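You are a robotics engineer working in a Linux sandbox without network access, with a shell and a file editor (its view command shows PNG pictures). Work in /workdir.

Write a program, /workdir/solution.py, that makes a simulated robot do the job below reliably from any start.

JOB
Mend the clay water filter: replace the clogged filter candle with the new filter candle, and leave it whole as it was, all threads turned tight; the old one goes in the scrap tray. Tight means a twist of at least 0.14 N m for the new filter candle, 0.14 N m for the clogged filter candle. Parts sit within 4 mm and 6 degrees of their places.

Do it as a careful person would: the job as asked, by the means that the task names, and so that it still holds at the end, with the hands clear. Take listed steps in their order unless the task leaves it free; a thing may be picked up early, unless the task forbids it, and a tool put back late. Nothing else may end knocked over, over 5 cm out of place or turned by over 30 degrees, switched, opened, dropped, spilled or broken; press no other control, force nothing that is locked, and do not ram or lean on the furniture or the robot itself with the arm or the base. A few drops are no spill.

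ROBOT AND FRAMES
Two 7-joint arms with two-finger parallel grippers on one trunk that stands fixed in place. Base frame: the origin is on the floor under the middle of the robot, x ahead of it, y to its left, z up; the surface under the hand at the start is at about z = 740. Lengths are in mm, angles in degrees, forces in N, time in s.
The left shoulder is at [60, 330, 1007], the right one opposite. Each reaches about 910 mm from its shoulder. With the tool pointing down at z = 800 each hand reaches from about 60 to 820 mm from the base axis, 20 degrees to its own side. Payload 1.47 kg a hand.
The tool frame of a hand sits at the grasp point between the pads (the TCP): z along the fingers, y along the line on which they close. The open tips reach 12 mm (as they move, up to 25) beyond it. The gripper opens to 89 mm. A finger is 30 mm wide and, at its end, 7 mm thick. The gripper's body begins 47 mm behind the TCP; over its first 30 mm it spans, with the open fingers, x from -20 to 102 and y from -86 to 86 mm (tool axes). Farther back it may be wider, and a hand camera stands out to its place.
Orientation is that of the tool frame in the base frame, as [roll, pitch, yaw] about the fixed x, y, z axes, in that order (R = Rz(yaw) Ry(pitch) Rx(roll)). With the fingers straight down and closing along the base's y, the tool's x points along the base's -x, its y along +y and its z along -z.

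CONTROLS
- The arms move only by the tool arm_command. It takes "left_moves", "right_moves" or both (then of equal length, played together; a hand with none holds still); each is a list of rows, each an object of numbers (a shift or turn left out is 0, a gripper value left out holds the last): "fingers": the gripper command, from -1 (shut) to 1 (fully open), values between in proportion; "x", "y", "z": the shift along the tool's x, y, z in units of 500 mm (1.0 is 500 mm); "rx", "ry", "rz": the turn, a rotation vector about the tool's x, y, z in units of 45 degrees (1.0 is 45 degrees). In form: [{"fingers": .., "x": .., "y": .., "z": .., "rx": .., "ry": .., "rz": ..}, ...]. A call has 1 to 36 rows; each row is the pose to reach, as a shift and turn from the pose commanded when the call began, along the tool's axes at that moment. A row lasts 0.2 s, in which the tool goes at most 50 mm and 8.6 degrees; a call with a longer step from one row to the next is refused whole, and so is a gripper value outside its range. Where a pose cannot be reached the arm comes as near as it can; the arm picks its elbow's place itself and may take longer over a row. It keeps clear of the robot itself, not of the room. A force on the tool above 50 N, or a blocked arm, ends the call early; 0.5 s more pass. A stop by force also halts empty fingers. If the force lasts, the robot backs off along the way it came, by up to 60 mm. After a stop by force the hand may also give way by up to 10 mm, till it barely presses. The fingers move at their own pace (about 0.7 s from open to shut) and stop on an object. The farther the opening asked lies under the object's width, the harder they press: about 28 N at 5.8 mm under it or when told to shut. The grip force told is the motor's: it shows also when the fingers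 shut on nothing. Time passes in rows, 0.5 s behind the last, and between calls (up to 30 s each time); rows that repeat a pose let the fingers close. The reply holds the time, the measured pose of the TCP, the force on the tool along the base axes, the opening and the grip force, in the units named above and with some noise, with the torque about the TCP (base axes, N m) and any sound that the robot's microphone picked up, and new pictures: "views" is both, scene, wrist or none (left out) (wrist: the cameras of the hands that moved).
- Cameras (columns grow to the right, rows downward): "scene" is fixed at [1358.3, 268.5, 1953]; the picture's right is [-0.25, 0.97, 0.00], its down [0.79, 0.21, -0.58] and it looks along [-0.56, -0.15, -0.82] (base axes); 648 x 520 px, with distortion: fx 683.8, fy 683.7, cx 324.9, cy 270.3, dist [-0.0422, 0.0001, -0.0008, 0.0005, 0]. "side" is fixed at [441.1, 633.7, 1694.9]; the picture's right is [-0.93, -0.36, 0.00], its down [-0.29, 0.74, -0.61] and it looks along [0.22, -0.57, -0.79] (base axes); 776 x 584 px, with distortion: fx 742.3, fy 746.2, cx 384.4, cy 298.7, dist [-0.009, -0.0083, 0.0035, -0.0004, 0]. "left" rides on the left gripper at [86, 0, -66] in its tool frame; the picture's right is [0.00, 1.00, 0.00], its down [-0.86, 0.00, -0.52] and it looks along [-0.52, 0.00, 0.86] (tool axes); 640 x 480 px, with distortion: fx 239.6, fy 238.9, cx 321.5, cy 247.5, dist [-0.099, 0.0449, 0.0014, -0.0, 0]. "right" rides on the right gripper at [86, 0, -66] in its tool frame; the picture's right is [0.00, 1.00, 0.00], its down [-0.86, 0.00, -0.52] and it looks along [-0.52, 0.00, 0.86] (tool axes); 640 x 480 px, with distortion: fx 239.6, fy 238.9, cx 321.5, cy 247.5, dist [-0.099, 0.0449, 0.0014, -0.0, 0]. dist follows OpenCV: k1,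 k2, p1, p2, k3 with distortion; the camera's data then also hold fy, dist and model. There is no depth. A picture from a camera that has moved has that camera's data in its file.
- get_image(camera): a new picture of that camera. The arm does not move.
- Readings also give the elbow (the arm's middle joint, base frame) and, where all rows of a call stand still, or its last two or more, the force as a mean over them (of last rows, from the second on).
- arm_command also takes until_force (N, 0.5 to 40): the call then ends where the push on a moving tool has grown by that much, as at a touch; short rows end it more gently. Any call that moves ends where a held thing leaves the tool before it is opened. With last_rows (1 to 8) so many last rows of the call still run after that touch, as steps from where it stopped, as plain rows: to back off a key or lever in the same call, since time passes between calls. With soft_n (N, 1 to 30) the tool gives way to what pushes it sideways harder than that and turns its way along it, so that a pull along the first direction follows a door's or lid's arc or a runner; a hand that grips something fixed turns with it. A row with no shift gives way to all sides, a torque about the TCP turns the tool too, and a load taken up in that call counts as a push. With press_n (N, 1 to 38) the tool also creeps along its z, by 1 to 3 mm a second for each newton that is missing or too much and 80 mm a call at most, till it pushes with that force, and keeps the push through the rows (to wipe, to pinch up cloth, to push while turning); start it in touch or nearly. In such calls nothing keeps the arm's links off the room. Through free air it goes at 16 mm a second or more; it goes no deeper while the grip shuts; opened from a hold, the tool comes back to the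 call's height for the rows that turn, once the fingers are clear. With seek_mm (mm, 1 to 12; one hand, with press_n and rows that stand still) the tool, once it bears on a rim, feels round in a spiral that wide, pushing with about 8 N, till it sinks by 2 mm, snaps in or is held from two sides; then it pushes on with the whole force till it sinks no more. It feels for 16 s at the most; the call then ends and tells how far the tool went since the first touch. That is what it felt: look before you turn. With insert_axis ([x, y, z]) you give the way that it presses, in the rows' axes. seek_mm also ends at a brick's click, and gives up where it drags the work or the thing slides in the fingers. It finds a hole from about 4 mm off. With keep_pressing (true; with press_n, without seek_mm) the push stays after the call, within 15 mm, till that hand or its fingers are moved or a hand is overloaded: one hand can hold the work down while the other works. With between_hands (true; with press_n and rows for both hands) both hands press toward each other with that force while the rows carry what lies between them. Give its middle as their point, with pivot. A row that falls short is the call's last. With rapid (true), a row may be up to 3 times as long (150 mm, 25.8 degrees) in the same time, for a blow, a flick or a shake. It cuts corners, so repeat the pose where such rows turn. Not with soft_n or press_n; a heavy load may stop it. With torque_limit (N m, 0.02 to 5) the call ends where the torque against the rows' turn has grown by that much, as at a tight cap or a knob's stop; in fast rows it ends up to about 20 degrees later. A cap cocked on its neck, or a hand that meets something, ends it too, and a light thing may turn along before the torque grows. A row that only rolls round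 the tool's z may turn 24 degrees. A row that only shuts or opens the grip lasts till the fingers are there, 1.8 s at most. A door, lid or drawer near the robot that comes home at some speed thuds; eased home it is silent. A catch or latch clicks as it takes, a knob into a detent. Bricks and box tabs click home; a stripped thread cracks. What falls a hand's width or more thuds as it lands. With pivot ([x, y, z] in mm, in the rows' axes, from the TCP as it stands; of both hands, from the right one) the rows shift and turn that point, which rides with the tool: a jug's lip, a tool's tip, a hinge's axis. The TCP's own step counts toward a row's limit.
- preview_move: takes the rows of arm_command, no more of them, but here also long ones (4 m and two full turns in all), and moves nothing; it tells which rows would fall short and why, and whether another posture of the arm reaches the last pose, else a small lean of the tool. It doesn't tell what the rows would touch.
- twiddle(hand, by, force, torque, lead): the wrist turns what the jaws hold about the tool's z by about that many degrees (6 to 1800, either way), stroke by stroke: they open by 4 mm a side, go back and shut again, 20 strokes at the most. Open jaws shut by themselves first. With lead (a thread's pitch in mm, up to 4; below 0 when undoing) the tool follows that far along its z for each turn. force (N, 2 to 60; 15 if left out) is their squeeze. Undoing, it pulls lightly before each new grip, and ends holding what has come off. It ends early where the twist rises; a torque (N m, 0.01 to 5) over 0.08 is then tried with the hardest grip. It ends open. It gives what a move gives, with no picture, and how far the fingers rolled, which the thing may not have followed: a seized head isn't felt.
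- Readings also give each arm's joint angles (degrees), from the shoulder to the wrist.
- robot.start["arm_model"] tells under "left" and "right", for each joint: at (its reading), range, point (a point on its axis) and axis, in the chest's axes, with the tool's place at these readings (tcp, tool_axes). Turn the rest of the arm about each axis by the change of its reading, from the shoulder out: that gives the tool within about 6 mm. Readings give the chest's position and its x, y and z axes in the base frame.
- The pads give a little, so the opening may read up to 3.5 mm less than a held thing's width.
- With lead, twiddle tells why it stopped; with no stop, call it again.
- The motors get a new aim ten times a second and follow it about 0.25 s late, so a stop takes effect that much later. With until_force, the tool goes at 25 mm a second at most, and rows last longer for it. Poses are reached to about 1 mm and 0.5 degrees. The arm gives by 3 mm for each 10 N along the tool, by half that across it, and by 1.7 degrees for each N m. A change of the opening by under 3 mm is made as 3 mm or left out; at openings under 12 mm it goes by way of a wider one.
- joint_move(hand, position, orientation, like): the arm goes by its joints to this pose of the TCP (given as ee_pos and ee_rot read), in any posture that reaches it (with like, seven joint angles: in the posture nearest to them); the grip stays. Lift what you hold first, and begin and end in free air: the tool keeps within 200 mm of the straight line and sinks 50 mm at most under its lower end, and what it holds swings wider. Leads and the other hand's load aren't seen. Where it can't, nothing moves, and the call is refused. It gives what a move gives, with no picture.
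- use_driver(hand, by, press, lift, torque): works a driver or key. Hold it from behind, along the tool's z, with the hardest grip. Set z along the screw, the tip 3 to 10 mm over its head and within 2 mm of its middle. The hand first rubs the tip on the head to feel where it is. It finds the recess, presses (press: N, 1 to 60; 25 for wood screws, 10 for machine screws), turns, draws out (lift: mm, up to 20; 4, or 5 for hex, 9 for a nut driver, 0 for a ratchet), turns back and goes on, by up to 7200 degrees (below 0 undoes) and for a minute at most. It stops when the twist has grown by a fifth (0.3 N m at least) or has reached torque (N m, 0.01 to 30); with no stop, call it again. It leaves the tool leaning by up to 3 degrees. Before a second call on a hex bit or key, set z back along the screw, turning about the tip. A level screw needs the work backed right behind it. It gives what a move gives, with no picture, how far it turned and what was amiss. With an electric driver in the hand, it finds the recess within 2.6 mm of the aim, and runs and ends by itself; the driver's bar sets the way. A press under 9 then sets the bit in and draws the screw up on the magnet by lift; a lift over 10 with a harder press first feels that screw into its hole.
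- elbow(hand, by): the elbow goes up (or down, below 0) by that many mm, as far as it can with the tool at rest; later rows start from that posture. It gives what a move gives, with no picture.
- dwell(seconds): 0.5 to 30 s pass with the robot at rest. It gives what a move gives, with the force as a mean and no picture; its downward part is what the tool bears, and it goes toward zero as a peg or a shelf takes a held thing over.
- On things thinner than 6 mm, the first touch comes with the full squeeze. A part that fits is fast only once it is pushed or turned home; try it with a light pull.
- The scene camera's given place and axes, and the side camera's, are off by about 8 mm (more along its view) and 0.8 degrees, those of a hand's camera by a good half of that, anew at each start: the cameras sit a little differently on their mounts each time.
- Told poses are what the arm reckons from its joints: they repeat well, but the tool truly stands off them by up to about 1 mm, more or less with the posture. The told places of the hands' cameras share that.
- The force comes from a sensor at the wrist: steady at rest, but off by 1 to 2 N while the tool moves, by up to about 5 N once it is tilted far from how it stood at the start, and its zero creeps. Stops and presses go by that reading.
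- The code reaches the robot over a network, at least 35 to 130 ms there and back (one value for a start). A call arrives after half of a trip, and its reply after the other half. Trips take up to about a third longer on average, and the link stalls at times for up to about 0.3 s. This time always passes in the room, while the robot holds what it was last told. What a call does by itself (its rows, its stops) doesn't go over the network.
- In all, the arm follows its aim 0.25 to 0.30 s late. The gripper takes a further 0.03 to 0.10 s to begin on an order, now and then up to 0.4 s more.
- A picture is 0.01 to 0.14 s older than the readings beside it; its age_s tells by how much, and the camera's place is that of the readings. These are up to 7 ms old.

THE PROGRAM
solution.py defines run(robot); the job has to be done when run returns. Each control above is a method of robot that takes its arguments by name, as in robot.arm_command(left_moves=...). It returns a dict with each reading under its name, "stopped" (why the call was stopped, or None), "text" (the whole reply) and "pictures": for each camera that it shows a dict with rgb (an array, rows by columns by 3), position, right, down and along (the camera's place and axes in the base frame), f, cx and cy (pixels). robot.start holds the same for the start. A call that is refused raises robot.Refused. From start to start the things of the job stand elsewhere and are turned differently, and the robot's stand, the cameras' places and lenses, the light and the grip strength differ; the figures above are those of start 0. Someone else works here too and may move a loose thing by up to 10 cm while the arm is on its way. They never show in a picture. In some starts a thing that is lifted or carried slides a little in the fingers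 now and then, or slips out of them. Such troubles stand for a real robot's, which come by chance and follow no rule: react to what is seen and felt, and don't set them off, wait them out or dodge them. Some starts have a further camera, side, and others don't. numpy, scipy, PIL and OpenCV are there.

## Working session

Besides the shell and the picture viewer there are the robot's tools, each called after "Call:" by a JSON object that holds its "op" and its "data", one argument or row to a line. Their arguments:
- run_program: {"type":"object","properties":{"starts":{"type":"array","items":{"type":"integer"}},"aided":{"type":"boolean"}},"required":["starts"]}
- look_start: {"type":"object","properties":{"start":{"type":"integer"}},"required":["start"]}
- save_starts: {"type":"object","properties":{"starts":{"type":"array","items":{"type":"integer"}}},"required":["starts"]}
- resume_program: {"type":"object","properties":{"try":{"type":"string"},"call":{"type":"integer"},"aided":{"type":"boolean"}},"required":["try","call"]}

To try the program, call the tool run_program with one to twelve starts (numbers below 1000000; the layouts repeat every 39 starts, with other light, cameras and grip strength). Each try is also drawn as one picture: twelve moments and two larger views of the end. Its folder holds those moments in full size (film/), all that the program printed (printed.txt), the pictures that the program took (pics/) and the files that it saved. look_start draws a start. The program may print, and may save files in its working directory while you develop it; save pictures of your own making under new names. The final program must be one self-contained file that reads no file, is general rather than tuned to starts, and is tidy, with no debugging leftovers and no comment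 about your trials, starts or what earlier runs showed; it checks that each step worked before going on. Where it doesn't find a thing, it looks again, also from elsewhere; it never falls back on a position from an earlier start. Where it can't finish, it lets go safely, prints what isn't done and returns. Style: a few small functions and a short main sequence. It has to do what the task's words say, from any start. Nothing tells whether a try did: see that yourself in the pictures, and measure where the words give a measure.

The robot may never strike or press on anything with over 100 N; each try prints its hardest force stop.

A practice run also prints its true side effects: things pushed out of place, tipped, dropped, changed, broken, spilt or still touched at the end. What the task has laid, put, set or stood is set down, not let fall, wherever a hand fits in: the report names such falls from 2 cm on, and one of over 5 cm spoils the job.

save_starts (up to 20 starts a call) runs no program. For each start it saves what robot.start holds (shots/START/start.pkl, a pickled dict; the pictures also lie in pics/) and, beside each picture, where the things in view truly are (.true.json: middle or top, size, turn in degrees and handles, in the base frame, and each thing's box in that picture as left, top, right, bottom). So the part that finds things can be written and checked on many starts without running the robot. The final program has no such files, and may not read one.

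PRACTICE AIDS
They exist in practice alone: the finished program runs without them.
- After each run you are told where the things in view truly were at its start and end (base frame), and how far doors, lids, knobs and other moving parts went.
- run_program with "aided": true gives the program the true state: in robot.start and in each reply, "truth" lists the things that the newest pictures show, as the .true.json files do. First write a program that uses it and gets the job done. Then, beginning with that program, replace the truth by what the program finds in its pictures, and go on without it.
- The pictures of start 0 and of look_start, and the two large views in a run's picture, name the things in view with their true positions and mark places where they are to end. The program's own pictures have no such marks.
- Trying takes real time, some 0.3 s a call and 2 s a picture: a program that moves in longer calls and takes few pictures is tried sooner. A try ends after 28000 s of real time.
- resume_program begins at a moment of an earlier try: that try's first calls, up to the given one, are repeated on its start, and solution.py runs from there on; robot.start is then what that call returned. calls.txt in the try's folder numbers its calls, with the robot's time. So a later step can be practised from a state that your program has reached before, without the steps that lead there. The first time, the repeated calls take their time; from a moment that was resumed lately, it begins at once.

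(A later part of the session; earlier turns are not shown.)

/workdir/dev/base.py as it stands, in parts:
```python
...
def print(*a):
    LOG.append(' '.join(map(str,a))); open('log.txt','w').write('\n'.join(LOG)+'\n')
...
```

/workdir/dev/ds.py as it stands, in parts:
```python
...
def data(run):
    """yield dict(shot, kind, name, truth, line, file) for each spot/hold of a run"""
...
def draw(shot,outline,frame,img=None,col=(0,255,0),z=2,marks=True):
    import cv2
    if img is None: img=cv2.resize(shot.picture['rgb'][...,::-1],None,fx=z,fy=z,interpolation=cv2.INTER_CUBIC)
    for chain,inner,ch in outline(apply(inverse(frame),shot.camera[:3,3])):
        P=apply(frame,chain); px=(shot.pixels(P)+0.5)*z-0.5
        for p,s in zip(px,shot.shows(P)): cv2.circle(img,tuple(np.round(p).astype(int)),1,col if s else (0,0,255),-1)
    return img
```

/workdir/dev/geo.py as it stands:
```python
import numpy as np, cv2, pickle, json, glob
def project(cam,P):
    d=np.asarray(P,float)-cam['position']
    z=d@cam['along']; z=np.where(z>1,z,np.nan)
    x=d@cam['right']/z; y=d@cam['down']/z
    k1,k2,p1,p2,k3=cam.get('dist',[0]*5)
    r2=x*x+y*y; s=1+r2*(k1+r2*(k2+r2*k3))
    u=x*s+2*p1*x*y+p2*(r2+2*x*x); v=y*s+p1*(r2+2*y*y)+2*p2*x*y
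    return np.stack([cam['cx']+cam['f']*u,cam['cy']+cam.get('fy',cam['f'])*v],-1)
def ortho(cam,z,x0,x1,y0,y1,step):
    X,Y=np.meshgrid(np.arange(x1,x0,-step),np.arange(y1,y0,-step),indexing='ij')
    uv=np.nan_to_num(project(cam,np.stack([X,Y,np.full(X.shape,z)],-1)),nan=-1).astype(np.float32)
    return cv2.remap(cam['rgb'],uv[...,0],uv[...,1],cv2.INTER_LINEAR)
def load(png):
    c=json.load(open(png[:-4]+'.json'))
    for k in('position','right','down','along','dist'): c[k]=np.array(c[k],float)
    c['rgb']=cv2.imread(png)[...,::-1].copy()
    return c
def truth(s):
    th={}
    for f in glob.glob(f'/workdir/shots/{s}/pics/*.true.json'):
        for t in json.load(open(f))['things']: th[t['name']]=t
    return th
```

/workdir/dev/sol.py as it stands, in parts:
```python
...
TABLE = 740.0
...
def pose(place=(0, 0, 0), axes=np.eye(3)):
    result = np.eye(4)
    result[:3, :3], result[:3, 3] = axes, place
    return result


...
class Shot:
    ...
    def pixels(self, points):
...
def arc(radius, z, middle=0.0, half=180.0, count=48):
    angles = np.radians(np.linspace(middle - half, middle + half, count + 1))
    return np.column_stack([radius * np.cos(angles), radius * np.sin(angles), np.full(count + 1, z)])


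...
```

Call:
{"op": "run_program", "data": {
  "starts": [15,16,17,18,19,20,21,22,23,24,25,26],
  "aided": true
}}

```text
start 15: the program ran to its end; ended at 304 s after 161 calls; force stops 0; side effects: fl candle on the floor; picture: runs/013_start15/film.png
truly, at the start (base frame, mm): clay lid middle [580.0, 0.0, 903.0], turned -90.0 degrees; new filter candle middle [397.0, -129.0, 766.0], turned 45.0 degrees; scrap top [465.0, 220.0, 744.0], turned -90.0 degrees; scrap tray middle [465.0, 220.0, 754.0], turned -90.0 degrees; candle block middle [470.0, -190.0, 749.0], turned -90.0 degrees; upper filter jar middle [580.0, 0.0, 808.0], turned -90.0 degrees
truly, at the end (base frame, mm): filter sieve middle [702.0, 532.0, 757.0], turned -90.0 degrees; clay lid middle [683.0, 310.0, 775.0], turned -91.0 degrees; new filter candle middle [570.0, -110.0, 26.0], turned -104.0 degrees; clogged filter candle middle [471.0, 215.0, 770.0], turned -178.0 degrees; scrap top [465.0, 220.0, 744.0], turned -90.0 degrees; scrap tray middle [465.0, 220.0, 754.0], turned -90.0 degrees; candle block middle [472.0, -192.0, 749.0], turned -91.0 degrees
Setback: the lid slipped out of the fingers.
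Setback: the sieve slipped out of the fingers.
Setback: the new candle slipped out of the fingers.
Setback: the new candle is nowhere to be seen.
Setback: the new candle is nowhere to be seen.
Setback: the new candle is nowhere to be seen.
Not done: screw in the new candle, put back the sieve, put back the lid.
['lid d313 z775 t0', 'sie d3 z878 t0', 'new d111 z26 t91']

start 16: the program ran to its end; ended at 235 s after 131 calls; force stops 0; side effects: fl candle worn was dropped, not set down; picture: runs/013_start16/film.png
truly, at the start (base frame, mm): clay lid middle [580.0, 0.0, 903.0], turned -90.0 degrees; new filter candle middle [554.0, -247.0, 766.0], turned 17.0 degrees; scrap top [465.0, 220.0, 744.0], turned -90.0 degrees; scrap tray middle [465.0, 220.0, 754.0], turned -90.0 degrees; candle block middle [470.0, -190.0, 749.0], turned -90.0 degrees
truly, at the end (base frame, mm): filter sieve middle [671.0, 480.0, 757.0], turned 12.0 degrees; clay lid middle [682.0, 259.0, 775.0], turned -91.0 degrees; new filter candle middle [554.0, -247.0, 766.0], turned 17.0 degrees; clogged filter candle middle [590.0, -10.0, 816.0], turned 32.0 degrees; scrap top [464.0, 220.0, 744.0], turned -90.0 degrees; scrap tray middle [464.0, 220.0, 754.0], turned -90.0 degrees; candle block middle [470.0, -190.0, 749.0], turned -90.0 degrees
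Setback: the lid slipped out of the fingers.
Setback: the sieve slipped out of the fingers.
Setback: the clogged candle slipped out of the fingers.
Setback: the fingers met something on their way to the clogged candle.
Setback: the fingers met something on their way to the clogged candle.
Setback: the fingers met something on their way to the clogged candle.
Not done: scrap the clogged candle, screw in the new candle, put back the sieve, put back the lid.
['lid d248 z775 t0', 'sie d279 z794 t27', 'clo d14 z816 t23']

start 17: the program ran to its end; ended at 393 s after 228 calls; force stops 0; side effects: none; picture: runs/013_start17/film.png
truly, at the start (base frame, mm): clay lid middle [580.0, 0.0, 903.0], turned -90.0 degrees; new filter candle middle [522.0, -291.0, 766.0], turned -158.0 degrees; scrap top [465.0, 220.0, 744.0], turned -90.0 degrees; scrap tray middle [465.0, 220.0, 754.0], turned -90.0 degrees; candle block middle [470.0, -190.0, 749.0], turned -90.0 degrees; upper filter jar middle [580.0, 0.0, 808.0], turned -90.0 degrees
truly, at the end (base frame, mm): clay lid middle [582.0, -1.0, 903.0], turned -90.0 degrees; new filter candle middle [580.0, 0.0, 809.0], turned 113.0 degrees; clogged filter candle middle [482.0, 213.0, 770.0], turned -179.0 degrees; scrap top [465.0, 220.0, 744.0], turned -90.0 degrees; scrap tray middle [465.0, 220.0, 754.0], turned -90.0 degrees; candle block middle [470.0, -190.0, 749.0], turned -90.0 degrees
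Setback: the sieve slipped out of the fingers.
Setback: the sieve slipped out of the fingers.
The filter is mended.
['sie d2 z878 t0', 'sie d224 z757 t0']

start 18: the program ran to its end; ended at 164 s after 94 calls; force stops 0; side effects: fl candle worn was dropped, not set down; picture: runs/013_start18/film.png
truly, at the start (base frame, mm): clay lid middle [580.0, -100.0, 903.0], turned -90.0 degrees; new filter candle middle [587.0, -319.0, 766.0], turned 91.0 degrees; scrap top [465.0, 120.0, 744.0], turned -90.0 degrees; scrap tray middle [465.0, 120.0, 754.0], turned -90.0 degrees; upper filter jar middle [580.0, -100.0, 808.0], turned -90.0 degrees; candle block middle [470.0, -290.0, 749.0], turned -90.0 degrees
truly, at the end (base frame, mm): filter sieve middle [691.0, 430.0, 757.0], turned -90.0 degrees; clay lid middle [662.0, 208.0, 775.0], turned -89.0 degrees; new filter candle middle [587.0, -319.0, 766.0], turned 91.0 degrees; clogged filter candle middle [580.0, -121.0, 798.0], turned -30.0 degrees; scrap top [464.0, 120.0, 744.0], turned -90.0 degrees; candle block middle [470.0, -290.0, 749.0], turned -90.0 degrees; scrap tray middle [464.0, 120.0, 754.0], turned -90.0 degrees; upper filter jar middle [580.0, -100.0, 808.0], turned -90.0 degrees
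Setback: the lid slipped out of the fingers.
Setback: the clogged candle slipped out of the fingers.
Setback: there is no room to grip the clogged candle.
Setback: there is no room to grip the clogged candle.
Setback: there is no room to grip the clogged candle.
Not done: scrap the clogged candle, screw in the new candle, put back the sieve, put back the lid.
['lid d230 z775 t0', 'clo d21 z798 t91']

start 19: the program ran to its end; ended at 208 s after 124 calls; force stops 0; side effects: fl candle worn was dropped, not set down; picture: runs/013_start19/film.png
truly, at the start (base frame, mm): clay lid middle [580.0, 50.0, 903.0], turned -90.0 degrees; new filter candle middle [460.0, -232.0, 766.0], turned -3.0 degrees; scrap top [465.0, 270.0, 744.0], turned -90.0 degrees; scrap tray middle [465.0, 270.0, 754.0], turned -90.0 degrees; upper filter jar middle [580.0, 50.0, 808.0], turned -90.0 degrees; candle block middle [470.0, -139.0, 749.0], turned -91.0 degrees
truly, at the end (base frame, mm): filter sieve middle [661.0, 520.0, 757.0], turned -91.0 degrees; clay lid middle [681.0, 299.0, 775.0], turned -90.0 degrees; new filter candle middle [460.0, -232.0, 766.0], turned -3.0 degrees; clogged filter candle middle [558.0, 94.0, 821.0], turned 1.0 degrees; scrap top [465.0, 270.0, 744.0], turned -90.0 degrees; scrap tray middle [465.0, 270.0, 754.0], turned -90.0 degrees; candle block middle [470.0, -139.0, 749.0], turned -91.0 degrees; upper filter jar middle [580.0, 51.0, 808.0], turned -90.0 degrees
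Setback: the lid slipped out of the fingers.
Setback: the sieve slipped out of the fingers.
Setback: the clogged candle slipped out of the fingers.
Setback: the fingers met something on their way to the clogged candle.
Setback: the fingers met something on their way to the clogged candle.
Setback: the fingers met something on their way to the clogged candle.
Not done: scrap the clogged candle, screw in the new candle, put back the sieve, put back the lid.
['lid d324 z775 t0', 'sie d2 z878 t0', 'clo d50 z821 t0']

start 20: the program ran to its end; ended at 498 s after 288 calls; force stops 0; side effects: none; picture: runs/013_start20/film.png
truly, at the start (base frame, mm): clay lid middle [680.0, -50.0, 903.0], turned -90.0 degrees; new filter candle middle [678.0, -228.0, 766.0], turned 172.0 degrees; scrap top [565.0, 170.0, 744.0], turned -90.0 degrees; scrap tray middle [565.0, 170.0, 754.0], turned -90.0 degrees; upper filter jar middle [680.0, -50.0, 808.0], turned -90.0 degrees
truly, at the end (base frame, mm): clay lid middle [681.0, -49.0, 903.0], turned -91.0 degrees; new filter candle middle [680.0, -50.0, 809.0], turned -44.0 degrees; clogged filter candle middle [540.0, 172.0, 770.0], turned 6.0 degrees; scrap top [564.0, 170.0, 744.0], turned -90.0 degrees; candle block middle [570.0, -240.0, 749.0], turned -90.0 degrees; scrap tray middle [564.0, 170.0, 754.0], turned -90.0 degrees
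Setback: the lid slipped out of the fingers.
Setback: the sieve slipped out of the fingers.
Setback: the clogged candle slipped out of the fingers.
Setback: the new candle slipped out of the fingers.
Setback: the sieve slipped out of the fingers.
The filter is mended.
['lid d2 z903 t0', 'sie d428 z775 t13', 'clo d227 z784 t113', 'new d186 z766 t91', 'sie d547 z757 t0']

start 21: the program ran to its end; ended at 485 s after 280 calls; force stops 0; side effects: none; picture: runs/013_start21/film.png
truly, at the start (base frame, mm): clay lid middle [630.0, -100.0, 903.0], turned -90.0 degrees; new filter candle middle [633.0, -269.0, 766.0], turned 172.0 degrees; scrap top [515.0, 120.0, 744.0], turned -90.0 degrees; candle block middle [520.0, -290.0, 749.0], turned -90.0 degrees; scrap tray middle [515.0, 120.0, 754.0], turned -90.0 degrees; upper filter jar middle [630.0, -100.0, 808.0], turned -90.0 degrees
truly, at the end (base frame, mm): clay lid middle [630.0, -100.0, 903.0], turned -89.0 degrees; new filter candle middle [630.0, -100.0, 809.0], turned -96.0 degrees; clogged filter candle middle [506.0, 131.0, 770.0], turned -28.0 degrees; scrap top [514.0, 120.0, 744.0], turned -90.0 degrees; candle block middle [520.0, -290.0, 749.0], turned -90.0 degrees; scrap tray middle [514.0, 120.0, 754.0], turned -90.0 degrees; upper filter jar middle [630.0, -100.0, 808.0], turned -90.0 degrees
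Setback: the sieve slipped out of the fingers.
Setback: the new candle slipped out of the fingers.
Setback: the sieve slipped out of the fingers.
Setback: the lid slipped out of the fingers.
The filter is mended.
['sie d129 z829 t78', 'new d272 z766 t91', 'sie d420 z757 t0', 'lid d258 z785 t6']

start 22: the program ran to its end; ended at 423 s after 242 calls; force stops 0; side effects: none; picture: runs/013_start22/film.png
truly, at the start (base frame, mm): clay lid middle [680.0, -50.0, 903.0], turned -90.0 degrees; new filter candle middle [719.0, -279.0, 766.0], turned -79.0 degrees; scrap top [565.0, 170.0, 744.0], turned -90.0 degrees; candle block middle [602.0, -216.0, 749.0], turned -80.0 degrees; upper filter jar middle [680.0, -50.0, 808.0], turned -90.0 degrees; scrap tray middle [565.0, 170.0, 754.0], turned -90.0 degrees
truly, at the end (base frame, mm): clay lid middle [682.0, -50.0, 903.0], turned -93.0 degrees; new filter candle middle [680.0, -50.0, 809.0], turned 84.0 degrees; clogged filter candle middle [569.0, 174.0, 770.0], turned -29.0 degrees; scrap top [564.0, 170.0, 744.0], turned -90.0 degrees; scrap tray middle [564.0, 170.0, 754.0], turned -90.0 degrees; candle block middle [614.0, -213.0, 749.0], turned -80.0 degrees
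Setback: the lid slipped out of the fingers.
Setback: the new candle slipped out of the fingers.
Setback: the sieve slipped out of the fingers.
The filter is mended.
['lid d156 z839 t56', 'new d191 z783 t90', 'sie d580 z757 t0']

start 23: the program ran to its end; ended at 36 s after 34 calls; force stops 0; side effects: none; picture: runs/013_start23/film.png
truly, at the start (base frame, mm): clay lid middle [580.0, 0.0, 903.0], turned -90.0 degrees; new filter candle middle [598.0, -214.0, 766.0], turned 164.0 degrees; scrap top [465.0, 220.0, 744.0], turned -90.0 degrees; candle block middle [470.0, -190.0, 749.0], turned -90.0 degrees; upper filter jar middle [580.0, 0.0, 808.0], turned -90.0 degrees; scrap tray middle [465.0, 220.0, 754.0], turned -90.0 degrees
truly, at the end (base frame, mm): filter sieve middle [580.0, 0.0, 878.0], turned -90.0 degrees; clay lid middle [621.0, 181.0, 830.0], turned -84.0 degrees; new filter candle middle [598.0, -214.0, 766.0], turned 164.0 degrees; scrap top [465.0, 220.0, 744.0], turned -90.0 degrees; scrap tray middle [465.0, 220.0, 754.0], turned -90.0 degrees; candle block middle [470.0, -190.0, 749.0], turned -90.0 degrees
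Setback: the lid slipped out of the fingers.
Setback: the hand has no room to handle the lid.
Setback: the hand has no room to handle the lid.
Setback: the hand has no room to handle the lid.
Not done: take off the lid, take out the sieve, scrap the clogged candle, screw in the new candle, put back the sieve, put back the lid.
['lid d185 z830 t44']

start 24: the program ran to its end; ended at 225 s after 178 calls; force stops 1, the hardest at 50 N; side effects: fl jar was pushed out of place; fl candle worn was dropped, not set down; fl jar was dropped, not set down; picture: runs/013_start24/film.png
truly, at the start (base frame, mm): clay lid middle [580.0, 0.0, 903.0], turned -90.0 degrees; new filter candle middle [569.0, -164.0, 766.0], turned -177.0 degrees; scrap top [465.0, 220.0, 744.0], turned -90.0 degrees; scrap tray middle [465.0, 220.0, 754.0], turned -90.0 degrees; candle block middle [470.0, -190.0, 749.0], turned -90.0 degrees; upper filter jar middle [580.0, 0.0, 808.0], turned -90.0 degrees
truly, at the end (base frame, mm): filter sieve middle [530.0, 430.0, 757.0], turned -117.0 degrees; clay lid middle [732.0, 518.0, 775.0], turned -90.0 degrees; new filter candle middle [569.0, -164.0, 766.0], turned -177.0 degrees; clogged filter candle middle [472.0, 215.0, 832.0], turned 72.0 degrees; scrap top [460.0, 219.0, 744.0], turned -90.0 degrees; upper filter jar middle [473.0, 215.0, 829.0], turned 105.0 degrees; scrap tray middle [460.0, 219.0, 754.0], turned -90.0 degrees; candle block middle [468.0, -197.0, 749.0], turned -87.0 degrees; leaflet middle [845.0, 139.0, 873.0], turned -89.0 degrees
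Setback: the sieve slipped out of the fingers.
Setback: the tray is nowhere to be seen.
Setback: the right hand could not get where it should.
Setback: the clogged candle slipped out of the fingers.
CAPPED
['sie d191 z769 t9', None]

start 25: the program ran to its end; ended at 426 s after 262 calls; force stops 0; side effects: none; picture: runs/013_start25/film.png
truly, at the start (base frame, mm): clay lid middle [630.0, -50.0, 903.0], turned -90.0 degrees; new filter candle middle [633.0, -239.0, 766.0], turned 67.0 degrees; scrap top [515.0, 170.0, 744.0], turned -90.0 degrees; scrap tray middle [515.0, 170.0, 754.0], turned -90.0 degrees; upper filter jar middle [630.0, -50.0, 808.0], turned -90.0 degrees; candle block middle [520.0, -240.0, 749.0], turned -90.0 degrees
truly, at the end (base frame, mm): clay lid middle [632.0, -49.0, 903.0], turned -90.0 degrees; new filter candle middle [631.0, -50.0, 809.0], turned 121.0 degrees; clogged filter candle middle [527.0, 169.0, 770.0], turned -23.0 degrees; scrap top [515.0, 170.0, 744.0], turned -90.0 degrees; candle block middle [520.0, -240.0, 749.0], turned -90.0 degrees; scrap tray middle [515.0, 170.0, 754.0], turned -90.0 degrees
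Setback: the sieve slipped out of the fingers.
Setback: the hand has no room to handle the new candle.
Setback: the new candle slipped out of the fingers.
Setback: the sieve slipped out of the fingers.
The filter is mended.
['sie d426 z757 t0', 'new d360 z766 t91', 'sie d78 z893 t0']

start 26: the program ran to its end; ended at 161 s after 89 calls; force stops 0; side effects: fl candle worn was dropped, not set down; picture: runs/013_start26/film.png
truly, at the start (base frame, mm): clay lid middle [580.0, 0.0, 903.0], turned -90.0 degrees; new filter candle middle [463.0, -264.0, 766.0], turned -82.0 degrees; scrap top [465.0, 220.0, 744.0], turned -90.0 degrees; scrap tray middle [465.0, 220.0, 754.0], turned -90.0 degrees; upper filter jar middle [580.0, 0.0, 808.0], turned -90.0 degrees; candle block middle [567.0, -196.0, 749.0], turned -82.0 degrees
truly, at the end (base frame, mm): filter sieve middle [700.0, 539.0, 757.0], turned -93.0 degrees; clay lid middle [513.0, 429.0, 775.0], turned -90.0 degrees; new filter candle middle [463.0, -264.0, 766.0], turned -82.0 degrees; clogged filter candle middle [590.0, -22.0, 798.0], turned 127.0 degrees; scrap top [465.0, 220.0, 744.0], turned -90.0 degrees; scrap tray middle [465.0, 220.0, 754.0], turned -90.0 degrees; candle block middle [567.0, -196.0, 749.0], turned -82.0 degrees
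Setback: the clogged candle slipped out of the fingers.
Setback: there is no room to grip the clogged candle.
Setback: there is no room to grip the clogged candle.
Setback: there is no room to grip the clogged candle.
Not done: scrap the clogged candle, screw in the new candle, put back the sieve, put back the lid.
['clo d24 z798 t91']
```

```bash
cd /workdir/runs; sed -n '/> unscrew/,/> look_around/p' 013_start24/log.txt | sed 's/ q\[.*\]//; s/stopped in row/STOP/' | cut -c1-170 | head -50; echo; sed -n '/> unscrew/,/> lay_candle/p' 013_start17/log.txt | sed 's/ q\[.*\]//' | cut -c1-150 | head -50; grep -B3 -A8 "! DROP" 013_start24/log.txt | head -14 | cut -c1-170
```

```text
> unscrew
> thread_holds
#56 [97] l n2  p[581.6 0.8 843.9] r[-179.9 0.0 177.5] F[1.0 -1.0 -2.3] Mz0.01 g50.0 q7 -163  
#57 [98] l n2  p[581.6 0.8 843.9] r[-179.9 0.0 177.5] F[1.2 -1.2 -5.5] Mz0.0 g50.0 q7 -163  
< thread_holds True
#58 [101] l n10 {'press_n': 8} p[581.6 1.6 844.2] r[-179.9 0.0 -142.3] F[-10.4 6.3 8.9] Mz-0.05 g50.0 q7 -126  
#59 [104] l n14 {'press_n': 3} p[581.9 -1.2 846.3] r[180.0 0.3 117.3] F[-3.5 0.2 2.3] Mz-0.02 g50.0 q7 122  
> thread_holds
#60 [106] l n2  p[581.9 -1.2 846.3] r[180.0 0.3 117.3] F[0.5 -1.3 2.5] Mz-0.02 g50.0 q7 122  
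#61 [107] l n2  p[581.9 -1.2 846.3] r[180.0 0.3 117.3] F[2.0 -2.8 2.8] Mz-0.03 g50.0 q7 122  
#62 [108] l n2  p[581.9 -1.2 846.3] r[180.0 0.2 117.3] F[0.4 -2.8 0.4] Mz-0.03 g50.0 q7 122  
#63 [109] l n2  p[581.9 -1.2 846.3] r[180.0 0.2 117.3] F[0.8 -3.4 -1.2] Mz-0.02 g50.0 q7 122  
#64 [110] l n2  p[581.9 -1.3 846.3] r[-180.0 0.1 117.4] F[1.7 -2.4 -3.0] Mz-0.03 g50.0 q7 122  
< thread_holds False
#65 [112] l n5  p[582.3 -0.7 872.7] r[-180.0 -0.3 117.4] F[0.1 -0.2 -22.7] Mz0.01 g50.0 q7 123  
#66 image left no readings
   hold clogged candle [0.74, 0.53, 0.76, 0.45, 0.35, 0.62, 0.55, 0.29, 0.48] change [1.2 0.1 -1.0 0.0 -1.1 0.0] [582.0 0.1 838.6] tilt 0.8 T[581.0, 0.0, 838.0] y-150.0 t
#67 [119] l n22  p[466.9 220.8 951.7] r[179.8 0.1 -14.6] F[-0.2 0.3 -22.0] Mz0.01 g50.0 q7 -13  
#68 [121] l n3  p[468.5 219.6 884.0] r[179.8 -0.2 -15.3] F[0.0 -0.4 -22.1] Mz0.0 g50.0 q7 -6  
#69 image left no readings
   spot tray False [0.0, 0.2, 0.13, 0.07, 0.13] [468.1 220.3 754.0] ax[0.0, -0.0, 1.0] yaw 90.0 T[465.0, 220.0, 754.0] y-90.0 t0
> look_around tray

> unscrew
> thread_holds
#57 [89] l n2  p[580.2 0.3 843.8] r[179.9 0.4 177.7] F[-1.5 1.4 -1.3] Mz-0.01 g50.0 q7 -151  
#58 [90] l n2  p[580.2 0.4 843.9] r[179.9 0.4 177.7] F[1.1 -0.7 -5.0] Mz0.0 g50.0 q7 -151  
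< thread_holds True
#59 [92] l n10 {'press_n': 8} p[580.2 0.6 844.1] r[180.0 0.1 -142.6] F[-6.2 4.6 8.4] Mz-0.03 g50.0 q7 -114  
#60 [96] l n15 {'press_n': 3} p[580.3 -0.1 846.3] r[-180.0 0.3 117.9] F[-2.9 2.3 3.3] Mz-0.02 g50.0 q7 129  
> thread_holds
#61 [97] l n2  p[580.3 -0.1 846.3] r[-180.0 0.3 117.9] F[-1.2 1.1 1.3] Mz0.04 g50.0 q7 129  
#62 [98] l n2  p[580.3 -0.1 846.3] r[-180.0 0.3 117.9] F[2.5 -1.4 -0.7] Mz0.03 g50.0 q7 129  
#63 [99] l n2  p[580.3 -0.1 846.3] r[-180.0 0.3 117.9] F[1.7 -0.5 -4.5] Mz0.01 g50.0 q7 129  
< thread_holds True
#64 [100] l n1  p[580.4 -0.2 846.5] r[-180.0 0.3 117.9] F[0.2 -0.1 0.0] Mz0.01 g66.0 q7 129  
#65 [104] l n15  p[580.5 0.3 848.1] r[-179.7 0.3 178.0] F[-0.2 0.0 -0.2] Mz0.01 g66.0 q7 -148  
#66 [106] l n1  p[580.4 0.3 848.2] r[-179.8 0.4 177.7] F[0.1 -0.1 0.1] Mz0.01 g50.0 q7 -148  
#67 [106] l n2  p[580.4 0.3 848.2] r[-179.8 0.4 177.7] F[0.1 -0.1 0.0] Mz0.01 g50.0 q7 -148  
#68 [110] l n17 {'press_n': 3} p[580.4 -0.1 850.9] r[-179.8 0.3 118.0] F[-2.1 0.3 3.4] Mz0.0 g50.0 q7 132  
> thread_holds
#69 [112] l n2  p[580.4 -0.1 850.9] r[-179.9 0.3 117.8] F[0.9 -0.2 0.1] Mz0.03 g50.0 q7 132  
#70 [112] l n2  p[580.4 -0.1 850.9] r[-179.9 0.3 117.8] F[1.4 -0.4 -2.2] Mz0.03 g50.0 q7 132  
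#71 [114] l n2  p[580.4 -0.1 850.9] r[-179.9 0.2 117.8] F[1.8 -0.4 -5.0] Mz0.03 g50.0 q7 132  
< thread_holds True
#72 [115] l n1  p[580.5 -0.2 851.0] r[-179.8 0.3 117.8] F[0.1 -0.1 0.0] Mz0.0 g66.0 q7 132  
#73 [118] l n15  p[581.0 0.1 853.4] r[-179.7 0.3 177.6] F[0.0 -0.2 0.1] Mz0.01 g66.0 q7 -144  
#74 [120] l n1  p[581.1 0.2 853.4] r[-179.7 0.3 177.7] F[0.1 -0.1 0.1] Mz0.02 g49.2 q7 -144  
#75 [121] l n2  p[581.1 0.2 853.4] r[-179.7 0.3 177.7] F[0.2 -0.3 0.2] Mz0.01 g49.2 q7 -144  
#76 [125] l n17 {'press_n': 3} p[580.4 -0.4 856.0] r[-179.9 0.3 118.0] F[-2.9 0.0 3.9] Mz-0.02 g49.2 q7 136  
> thread_holds
#77 [126] l n2  p[580.3 -0.4 856.0] r[-179.9 0.3 118.0] F[2.1 -2.4 -0.2] Mz0.01 g49.2 q7 136  
#78 [127] l n2  p[580.3 -0.4 856.0] r[-179.9 0.3 117.8] F[1.1 -1.1 -2.2] Mz0.03 g49.2 q7 135  
#79 [128] l n2  p[580.3 -0.4 856.0] r[-179.9 0.3 117.7] F[2.3 -1.5 -6.1] Mz0.04 g49.2 q7 135  
< thread_holds True
#80 [129] l n1  p[580.4 -0.4 856.2] r[-179.9 0.3 117.7] F[-0.1 -0.2 0.0] Mz0.0 g65.5 q7 135  
#81 [133] l n15  p[580.3 -0.4 858.9] r[-179.8 0.2 177.7] F[0.0 -0.1 -0.1] Mz0.0 g65.5 q7 -143  
#82 [135] l n1  p[580.3 0.3 859.4] r[-179.8 0.2 177.7] F[-0.3 0.2 2.3] Mz0.02 g50.0 q7 -142  
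#83 [136] l n2  p[580.3 0.3 859.4] r[-179.8 0.2 177.7] F[-0.3 0.1 2.3] Mz0.02 g50.0 q7 -142  
#84 [140] l n17 {'press_n': 3} p[580.4 -0.1 860.9] r[180.0 0.3 118.0] F[-0.6 0.5 2.8] Mz0.0 g50.0 q7 138  
> thread_holds
#85 [141] l n2  p[580.2 -0.1 860.9] r[179.9 0.4 117.9] F[0.0 -0.3 0.6] Mz0.02 g50.0 q7 138  
#86 [142] l n2  p[579.9 -0.0 861.0] r[179.9 0.4 117.9] F[-0.1 -0.3 -1.9] Mz0.02 g50.0 q7 138  
#87 [143] l n2  p[580.0 0.2 862.9] r[179.9 0.5 117.9] F[0.0 -0.3 -1.8] Mz0.02 g50.0 q7 138  
#88 [144] l n2  p[580.3 0.0 864.8] r[179.9 0.5 117.9] F[0.0 -0.2 -1.8] Mz0.02 g50.0 q7 138  
#89 [145] l n2  p[580.4 -0.0 865.9] r[179.9 0.5 117.9] F[0.0 -0.2 -1.6] Mz0.01 g50.0 q7 138  
< thread_holds False
#90 [146] l n5  p[580.2 -0.3 890.9] r[179.9 0.5 117.9] F[0.0 -0.1 -1.7] Mz-0.01 g50.0 q7 138  
#91 image left no readings
   hold clogged candle [0.73, 0.69, 0.8, 0.72, 0.61, 0.51, 0.41, 0.59, 0.45] change [0.8 -0.5 -0.8 0.0 -1.6 -0.0] [580.3 0.6 849.5] tilt 2.0 T[580.0, 
#92 [152] l n22  p[467.9 219.1 961.9] r[-179.8 0.1 -15.0] F[0.2 0.0 -1.8] Mz0.0 g50.0 q7 6  
#93 [153] l n3  p[465.8 218.1 887.9] r[-180.0 0.0 -15.6] F[0.1 -0.2 -1.7] Mz0.01 g50.0 q7 2  
#94 image left no readings
   hold sieve [0.95] change [0.5 0.2 0.4 0.4 -0.1 -0.0] [580.7 1.1 901.8] tilt 0.3 T[580.0, 1.0, 903.0] y-90.0 t0
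> put_aside
#28 [51] l n8  p[548.4 273.3 946.0] r[179.7 -0.3 -32.4] F[0.0 -0.4 0.4] Mz0.0 g48.0 q7 -41 q[77, 19, -77, 114, 21, 64]  
! DROP sieve
#29 [52] l n3  p[549.2 274.4 985.5] r[179.7 0.0 -32.3] F[-0.4 -0.2 0.2] Mz0.0 g0.0 q7 -39 q[79, 16, -80, 109, 17, 69]  
! SETBACK put_aside the sieve slipped out of the fingers
> let_go
#30 [53] l n1  p[549.2 274.4 985.8] r[179.7 0.0 -32.3] F[-0.2 -0.2 0.1] Mz0.01 g66.4 q7 -38 q[79, 16, -80, 109, 17, 69]  
> take_off sieve
#31 [55] l n5  p[548.3 273.5 1040.6] r[-179.7 0.2 -32.2] F[-0.2 -0.1 0.2] Mz0.0 g88.8 q7 -36 q[83, 14, -84, 102, 14, 77]  
#32 image left no readings
! LANDED sie d191 z769 t9
--
   spot tray False [0.03, 0.07, 0.2, 0.2, 0.13] [468.1 220.3 754.0] ax[0.0, -0.0, 1.0] yaw 90.0 T[465.0, 221.0, 754.0] y-90.0 t0
```

```bash
cd /workdir/runs; cat > ../dev/lg.sh <<'E'
#!/bin/bash
# lg.sh run_start pattern nth before after
n=$(grep -n "$2" /workdir/runs/$1/log.txt | sed -n "${3:-1}p" | cut -d: -f1)
sed -n "$((n-${4:-5}>0?n-${4:-5}:1)),$((n+${5:-5}))p" /workdir/runs/$1/log.txt | grep -v " image " | sed -E "s/ q\[.*\] / /; s/stopped in row ([0-9]+).*/STOP\1/; s/\{'until_force': ([0-9.]+)\}/uf/; s/ Mz[-0-9.]+//; s/, /,/g" | cut -c1-${W:-175}
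E
chmod +x ../dev/lg.sh; L=../dev/lg.sh; for s in 16 19; do echo == $s; $L 013_start$s "met something" 1 12 0; done; echo == 23;  $L 013_start23 "no room" 1 9 0; echo == 25;  $L 013_start25 "no room" 1 22 0 | grep -v preview;  $L 013_start25 "no room" 1 3 0; echo == 18; $L 013_start18 "no room" 1 4 0
```

```text
== 16
#110 [191] l n13  p[562.4 36.5 1087.5] r[179.4 -0.4 -30.3] F[0.2 0.3 0.0] g88.8 q7 -9  
! LANDED clo d14 z816 t23
   spot clogged candle True [0.04,0.11,0.37,0.42,0.39,0.41,0.28,0.29,0.33,0.27,0.7,0.34,0.36,0.41,0.42,0.31,0.32] [590.6 -10.3 815.8] ax[0.23,-0.285,0.931] yaw -51.0 T[590.0,-
#112 [198] l n22  p[500.8 42.8 1087.1] r[163.4 -14.0 179.2] F[0.5 0.3 -0.3] g88.8 q7 -152  
#113 [199] l n6  p[562.5 4.5 922.9] r[163.7 -14.1 179.4] F[0.6 0.6 -0.5] g88.8 q7 -150  
   spot clogged candle True [0.78] [589.9 -9.7 815.9] ax[0.196,-0.31,0.93] yaw -57.6 T[590.0,-10.0,816.0] y29.0 t23
> take clogged candle
#115 [200] l n1  p[562.7 4.5 923.4] r[163.7 -14.0 179.4] F[0.5 0.4 -0.2] g65.9 q7 -150  
#116 [202] l n6  p[570.6 -9.8 881.3] r[162.1 -12.1 179.3] F[0.5 0.4 -0.3] g65.9 q7 -148  
#117 [205] l n9 uf p[579.0 -9.4 852.4] r[163.0 -11.7 178.8] F[0.4 0.5 -0.2] g65.9 q7 -148 STOP9
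! SETBACK take the fingers met something on their way to the clogged candle
== 19
#104 [176] l n18  p[542.4 124.1 1088.1] r[-179.7 -0.8 -23.3] F[-0.2 -0.9 -0.2] g88.8 q7 -4  
! LANDED clo d50 z821 t0
   spot clogged candle True [0.21,0.14,0.49,0.75,0.43,0.42,0.28,0.35,0.39,0.44] [555.9 94.5 816.3] ax[-0.085,-0.026,0.996] yaw -0.1 T[558.0,94.0,821.0] y1.0 t0
#106 [181] l n22  p[552.8 93.7 1088.2] r[178.7 5.0 -175.4] F[0.2 -0.8 -0.1] g88.8 q7 -149  
#107 [183] l n6  p[552.9 93.4 910.9] r[179.1 4.7 -175.2] F[0.0 -1.1 0.1] g88.8 q7 -149  
   spot clogged candle True [0.34,0.69,0.42,0.71,0.37,0.52,0.36,0.41,0.28,0.24] [559.4 94.0 819.9] ax[-0.003,-0.018,1.0] yaw -0.0 T[558.0,94.0,821.0] y1.0 t0
> take clogged candle
#109 [185] l n1  p[552.4 93.3 911.3] r[179.1 4.7 -175.2] F[0.0 -0.8 0.0] g66.0 q7 -149  
#110 [186] l n4  p[559.0 92.4 889.7] r[178.9 0.6 -175.2] F[0.2 -0.4 -0.2] g66.0 q7 -152  
#111 [188] l n7 uf p[559.2 92.2 883.2] r[178.8 0.1 -175.2] F[0.0 -0.3 1.1] g66.0 q7 -152 STOP3
! SETBACK take the fingers met something on their way to the clogged candle
== 23
#16 [30] l n5  p[639.1 271.1 1086.5] r[-179.9 -0.2 -32.4] F[-0.4 -0.6 -0.2] g88.8 q7 -36  
! LANDED lid d185 z830 t44
   spot lid True [0.06,0.1,0.27,0.36,0.12,0.12,0.17,0.25,0.21,0.25,0.46,0.96,0.33,0.96,0.42,0.43,0.23,0.37] [627.6 131.7 834.7] ax[0.298,-0.313,0.902] yaw -6.6 T[621.0,181.0,8
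#18 preview left hand would fall short: row 12,13,14,15 (row 12: the arm is stretched; short by 74.0 mm and 0.0 degrees; another posture of the arm reaches the
#19 preview left hand would fall short: row 16,17,18,19,20 (row 16: the arm is stretched; short by 119.0 mm and 0.0 degrees; no clear posture reaches the last
#20 preview left hand would fall short: row 14,15,16,17,18 (row 14: the arm is stretched; short by 87.0 mm and 0.0 degrees; no clear posture reaches the last 
#21 preview left hand would fall short: row 16,17,18,19,20 (row 16: the arm is stretched; short by 86.0 mm and 0.0 degrees; no clear posture reaches the last 
#22 preview left hand would fall short: row 18,19,20,21,22 (row 18: the arm is stretched; short by 87.0 mm and 0.0 degrees; no clear posture reaches the last 
! SETBACK take_off the hand has no room to handle the lid
== 25
   spot new candle True [1.0] [633.6 -237.6 766.9] ax[0.43,0.9,0.076] yaw 65.8 T[633.0,-239.0,766.0] y67.0 t91
   spot block True [1.0] [520.4 -239.6 749.2] ax[0.002,0.001,1.0] yaw 0.2 T[520.0,-240.0,749.0] y-90.0 t0
> pick_candle new candle
#110 [178] r n13  p[648.8 -223.0 841.6] r[-150.0 -4.1 64.4] F[0.1 -0.1 0.1] g88.8 q7 -52  
   spot new candle True [0.82] [633.3 -238.2 767.2] ax[0.417,0.906,0.076] yaw 66.6 T[633.0,-239.0,766.0] y67.0 t91
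> take new candle
#112 [180] r n1  p[648.8 -222.8 841.5] r[-150.0 -4.1 64.4] F[0.0 -0.2 0.2] g66.0 q7 -52  
#113 [181] r n4  p[659.4 -233.1 811.8] r[-150.0 -4.5 65.5] F[0.3 0.0 0.0] g66.0 q7 -55  
#114 [183] r n7 uf p[649.0 -223.2 782.0] r[-150.1 -4.5 65.4] F[0.1 -0.2 0.1] g66.0 q7 -53  
#115 [185] r n1  p[648.8 -223.3 782.0] r[-150.0 -4.2 65.4] F[0.2 0.3 0.5] g49.5 q7 -53  
#116 [187] r n5  p[649.0 -223.7 807.0] r[-150.1 -4.3 65.4] F[0.1 0.1 -1.5] g49.5 q7 -53  
   hold new candle [0.5,0.3,0.45,0.39,0.35,0.5,0.28,0.57,0.35] change [0.8 -0.2 -0.9 0.0 -0.7 0.1] [634.2 -238.4 793.2] tilt 86.3 T[632.0,-239.0,791.0] y61.0 t91
> stand_in_block
#118 [190] r n13  p[466.5 -249.0 879.0] r[180.0 0.1 10.7] F[0.5 -0.1 -1.4] g49.5 q7 -3  
   spot block True [1.0] [520.0 -239.6 749.3] ax[0.002,0.001,1.0] yaw 0.1 T[520.0,-240.0,749.0] y-90.0 t0
   hold new candle [0.65,0.54,0.38,0.43,0.76,0.78,0.8,0.63,0.57] change [1.0 -0.3 3.4 0.0 -5.1 -0.0] [446.1 -252.4 863.3] tilt 95.8 T[445.0,-253.0,862.0] y89.0 t96
! SETBACK stand_in_block the hand has no room to handle the new candle
   spot block True [1.0] [520.0 -239.6 749.3] ax[0.002,0.001,1.0] yaw 0.1 T[520.0,-240.0,749.0] y-90.0 t0
   hold new candle [0.65,0.54,0.38,0.43,0.76,0.78,0.8,0.63,0.57] change [1.0 -0.3 3.4 0.0 -5.1 -0.0] [446.1 -252.4 863.3] tilt 95.8 T[445.0,-253.0,862.0] y89.0 t96
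! SETBACK stand_in_block the hand has no room to handle the new candle
== 18
#91 [157] r n19  p[548.4 -37.6 1088.1] r[-179.5 0.4 30.9] F[0.0 0.2 0.1] g88.8 q7 6  
! LANDED clo d21 z798 t91
   spot clogged candle True [0.07,0.07,0.54,0.72,0.49,0.45,0.35,0.49,0.33,0.29,0.72,0.43,0.42,0.52,0.49,0.61,0.62] [580.6 -122.7 798.3] ax[-0.551,-0.834,-0.024] yaw 56.5 T[580
! SETBACK pick_candle there is no room to grip the clogged candle
```

```bash
cd /workdir/dev; cat > t23.py <<'E'
from ds import *
import cv2
out=[]
for run,name,k,c in (('013_start17','jar',0,(580,0)),('013_start18','clogged candle',-1,(580,-100)),('013_start16','clogged candle',-1,(580,0)),('013_start19','clogged candle',-1,(580,50))):
    d=[d for d in data('../runs/'+run) if d['kind']=='spot' and d['name']==name][k]; sh=d['shot']()
    ol=lambda e:[(arc(93,136),0,0),(arc(80,32),0,0)]
    img=draw(sh,ol,pose((*c,TABLE)),z=2); u,v=(sh.pixels(np.array([*c,850.]))*2).astype(int)
    img=cv2.copyMakeBorder(img,400,400,400,400,0); out.append(img[v+50:v+750,u+50:u+750]); print(sh.camera[:3,3],d['line'][-150:])
cv2.imwrite('z.png',np.vstack([np.hstack(out[:2]),np.hstack(out[2:])]))
E
python3 t23.py
```

```text
[ 648.17   50.93 1049.31]    spot jar True [1.0] [579.4 -0.1 807.5] ax[-0.0, -0.0, 1.0] yaw -0.0 T[580.0, 0.0, 808.0] y-90.0 t0
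[ 624.19   11.5  1159.91] .49, 0.33, 0.29, 0.72, 0.43, 0.42, 0.52, 0.49, 0.61, 0.62] [580.6 -122.7 798.3] ax[-0.551, -0.834, -0.024] yaw 56.5 T[580.0, -121.0, 798.0] y-30.0 t91
[ 568.25 -111.52  970.52]    spot clogged candle True [0.96] [590.5 -9.7 815.8] ax[0.219, -0.298, 0.929] yaw -53.6 T[590.0, -10.0, 816.0] y32.0 t22
[470.13  85.33 978.5 ]    spot clogged candle True [0.71] [559.0 94.4 820.0] ax[-0.004, -0.017, 1.0] yaw -0.0 T[558.0, 94.0, 821.0] y1.0 t0
```

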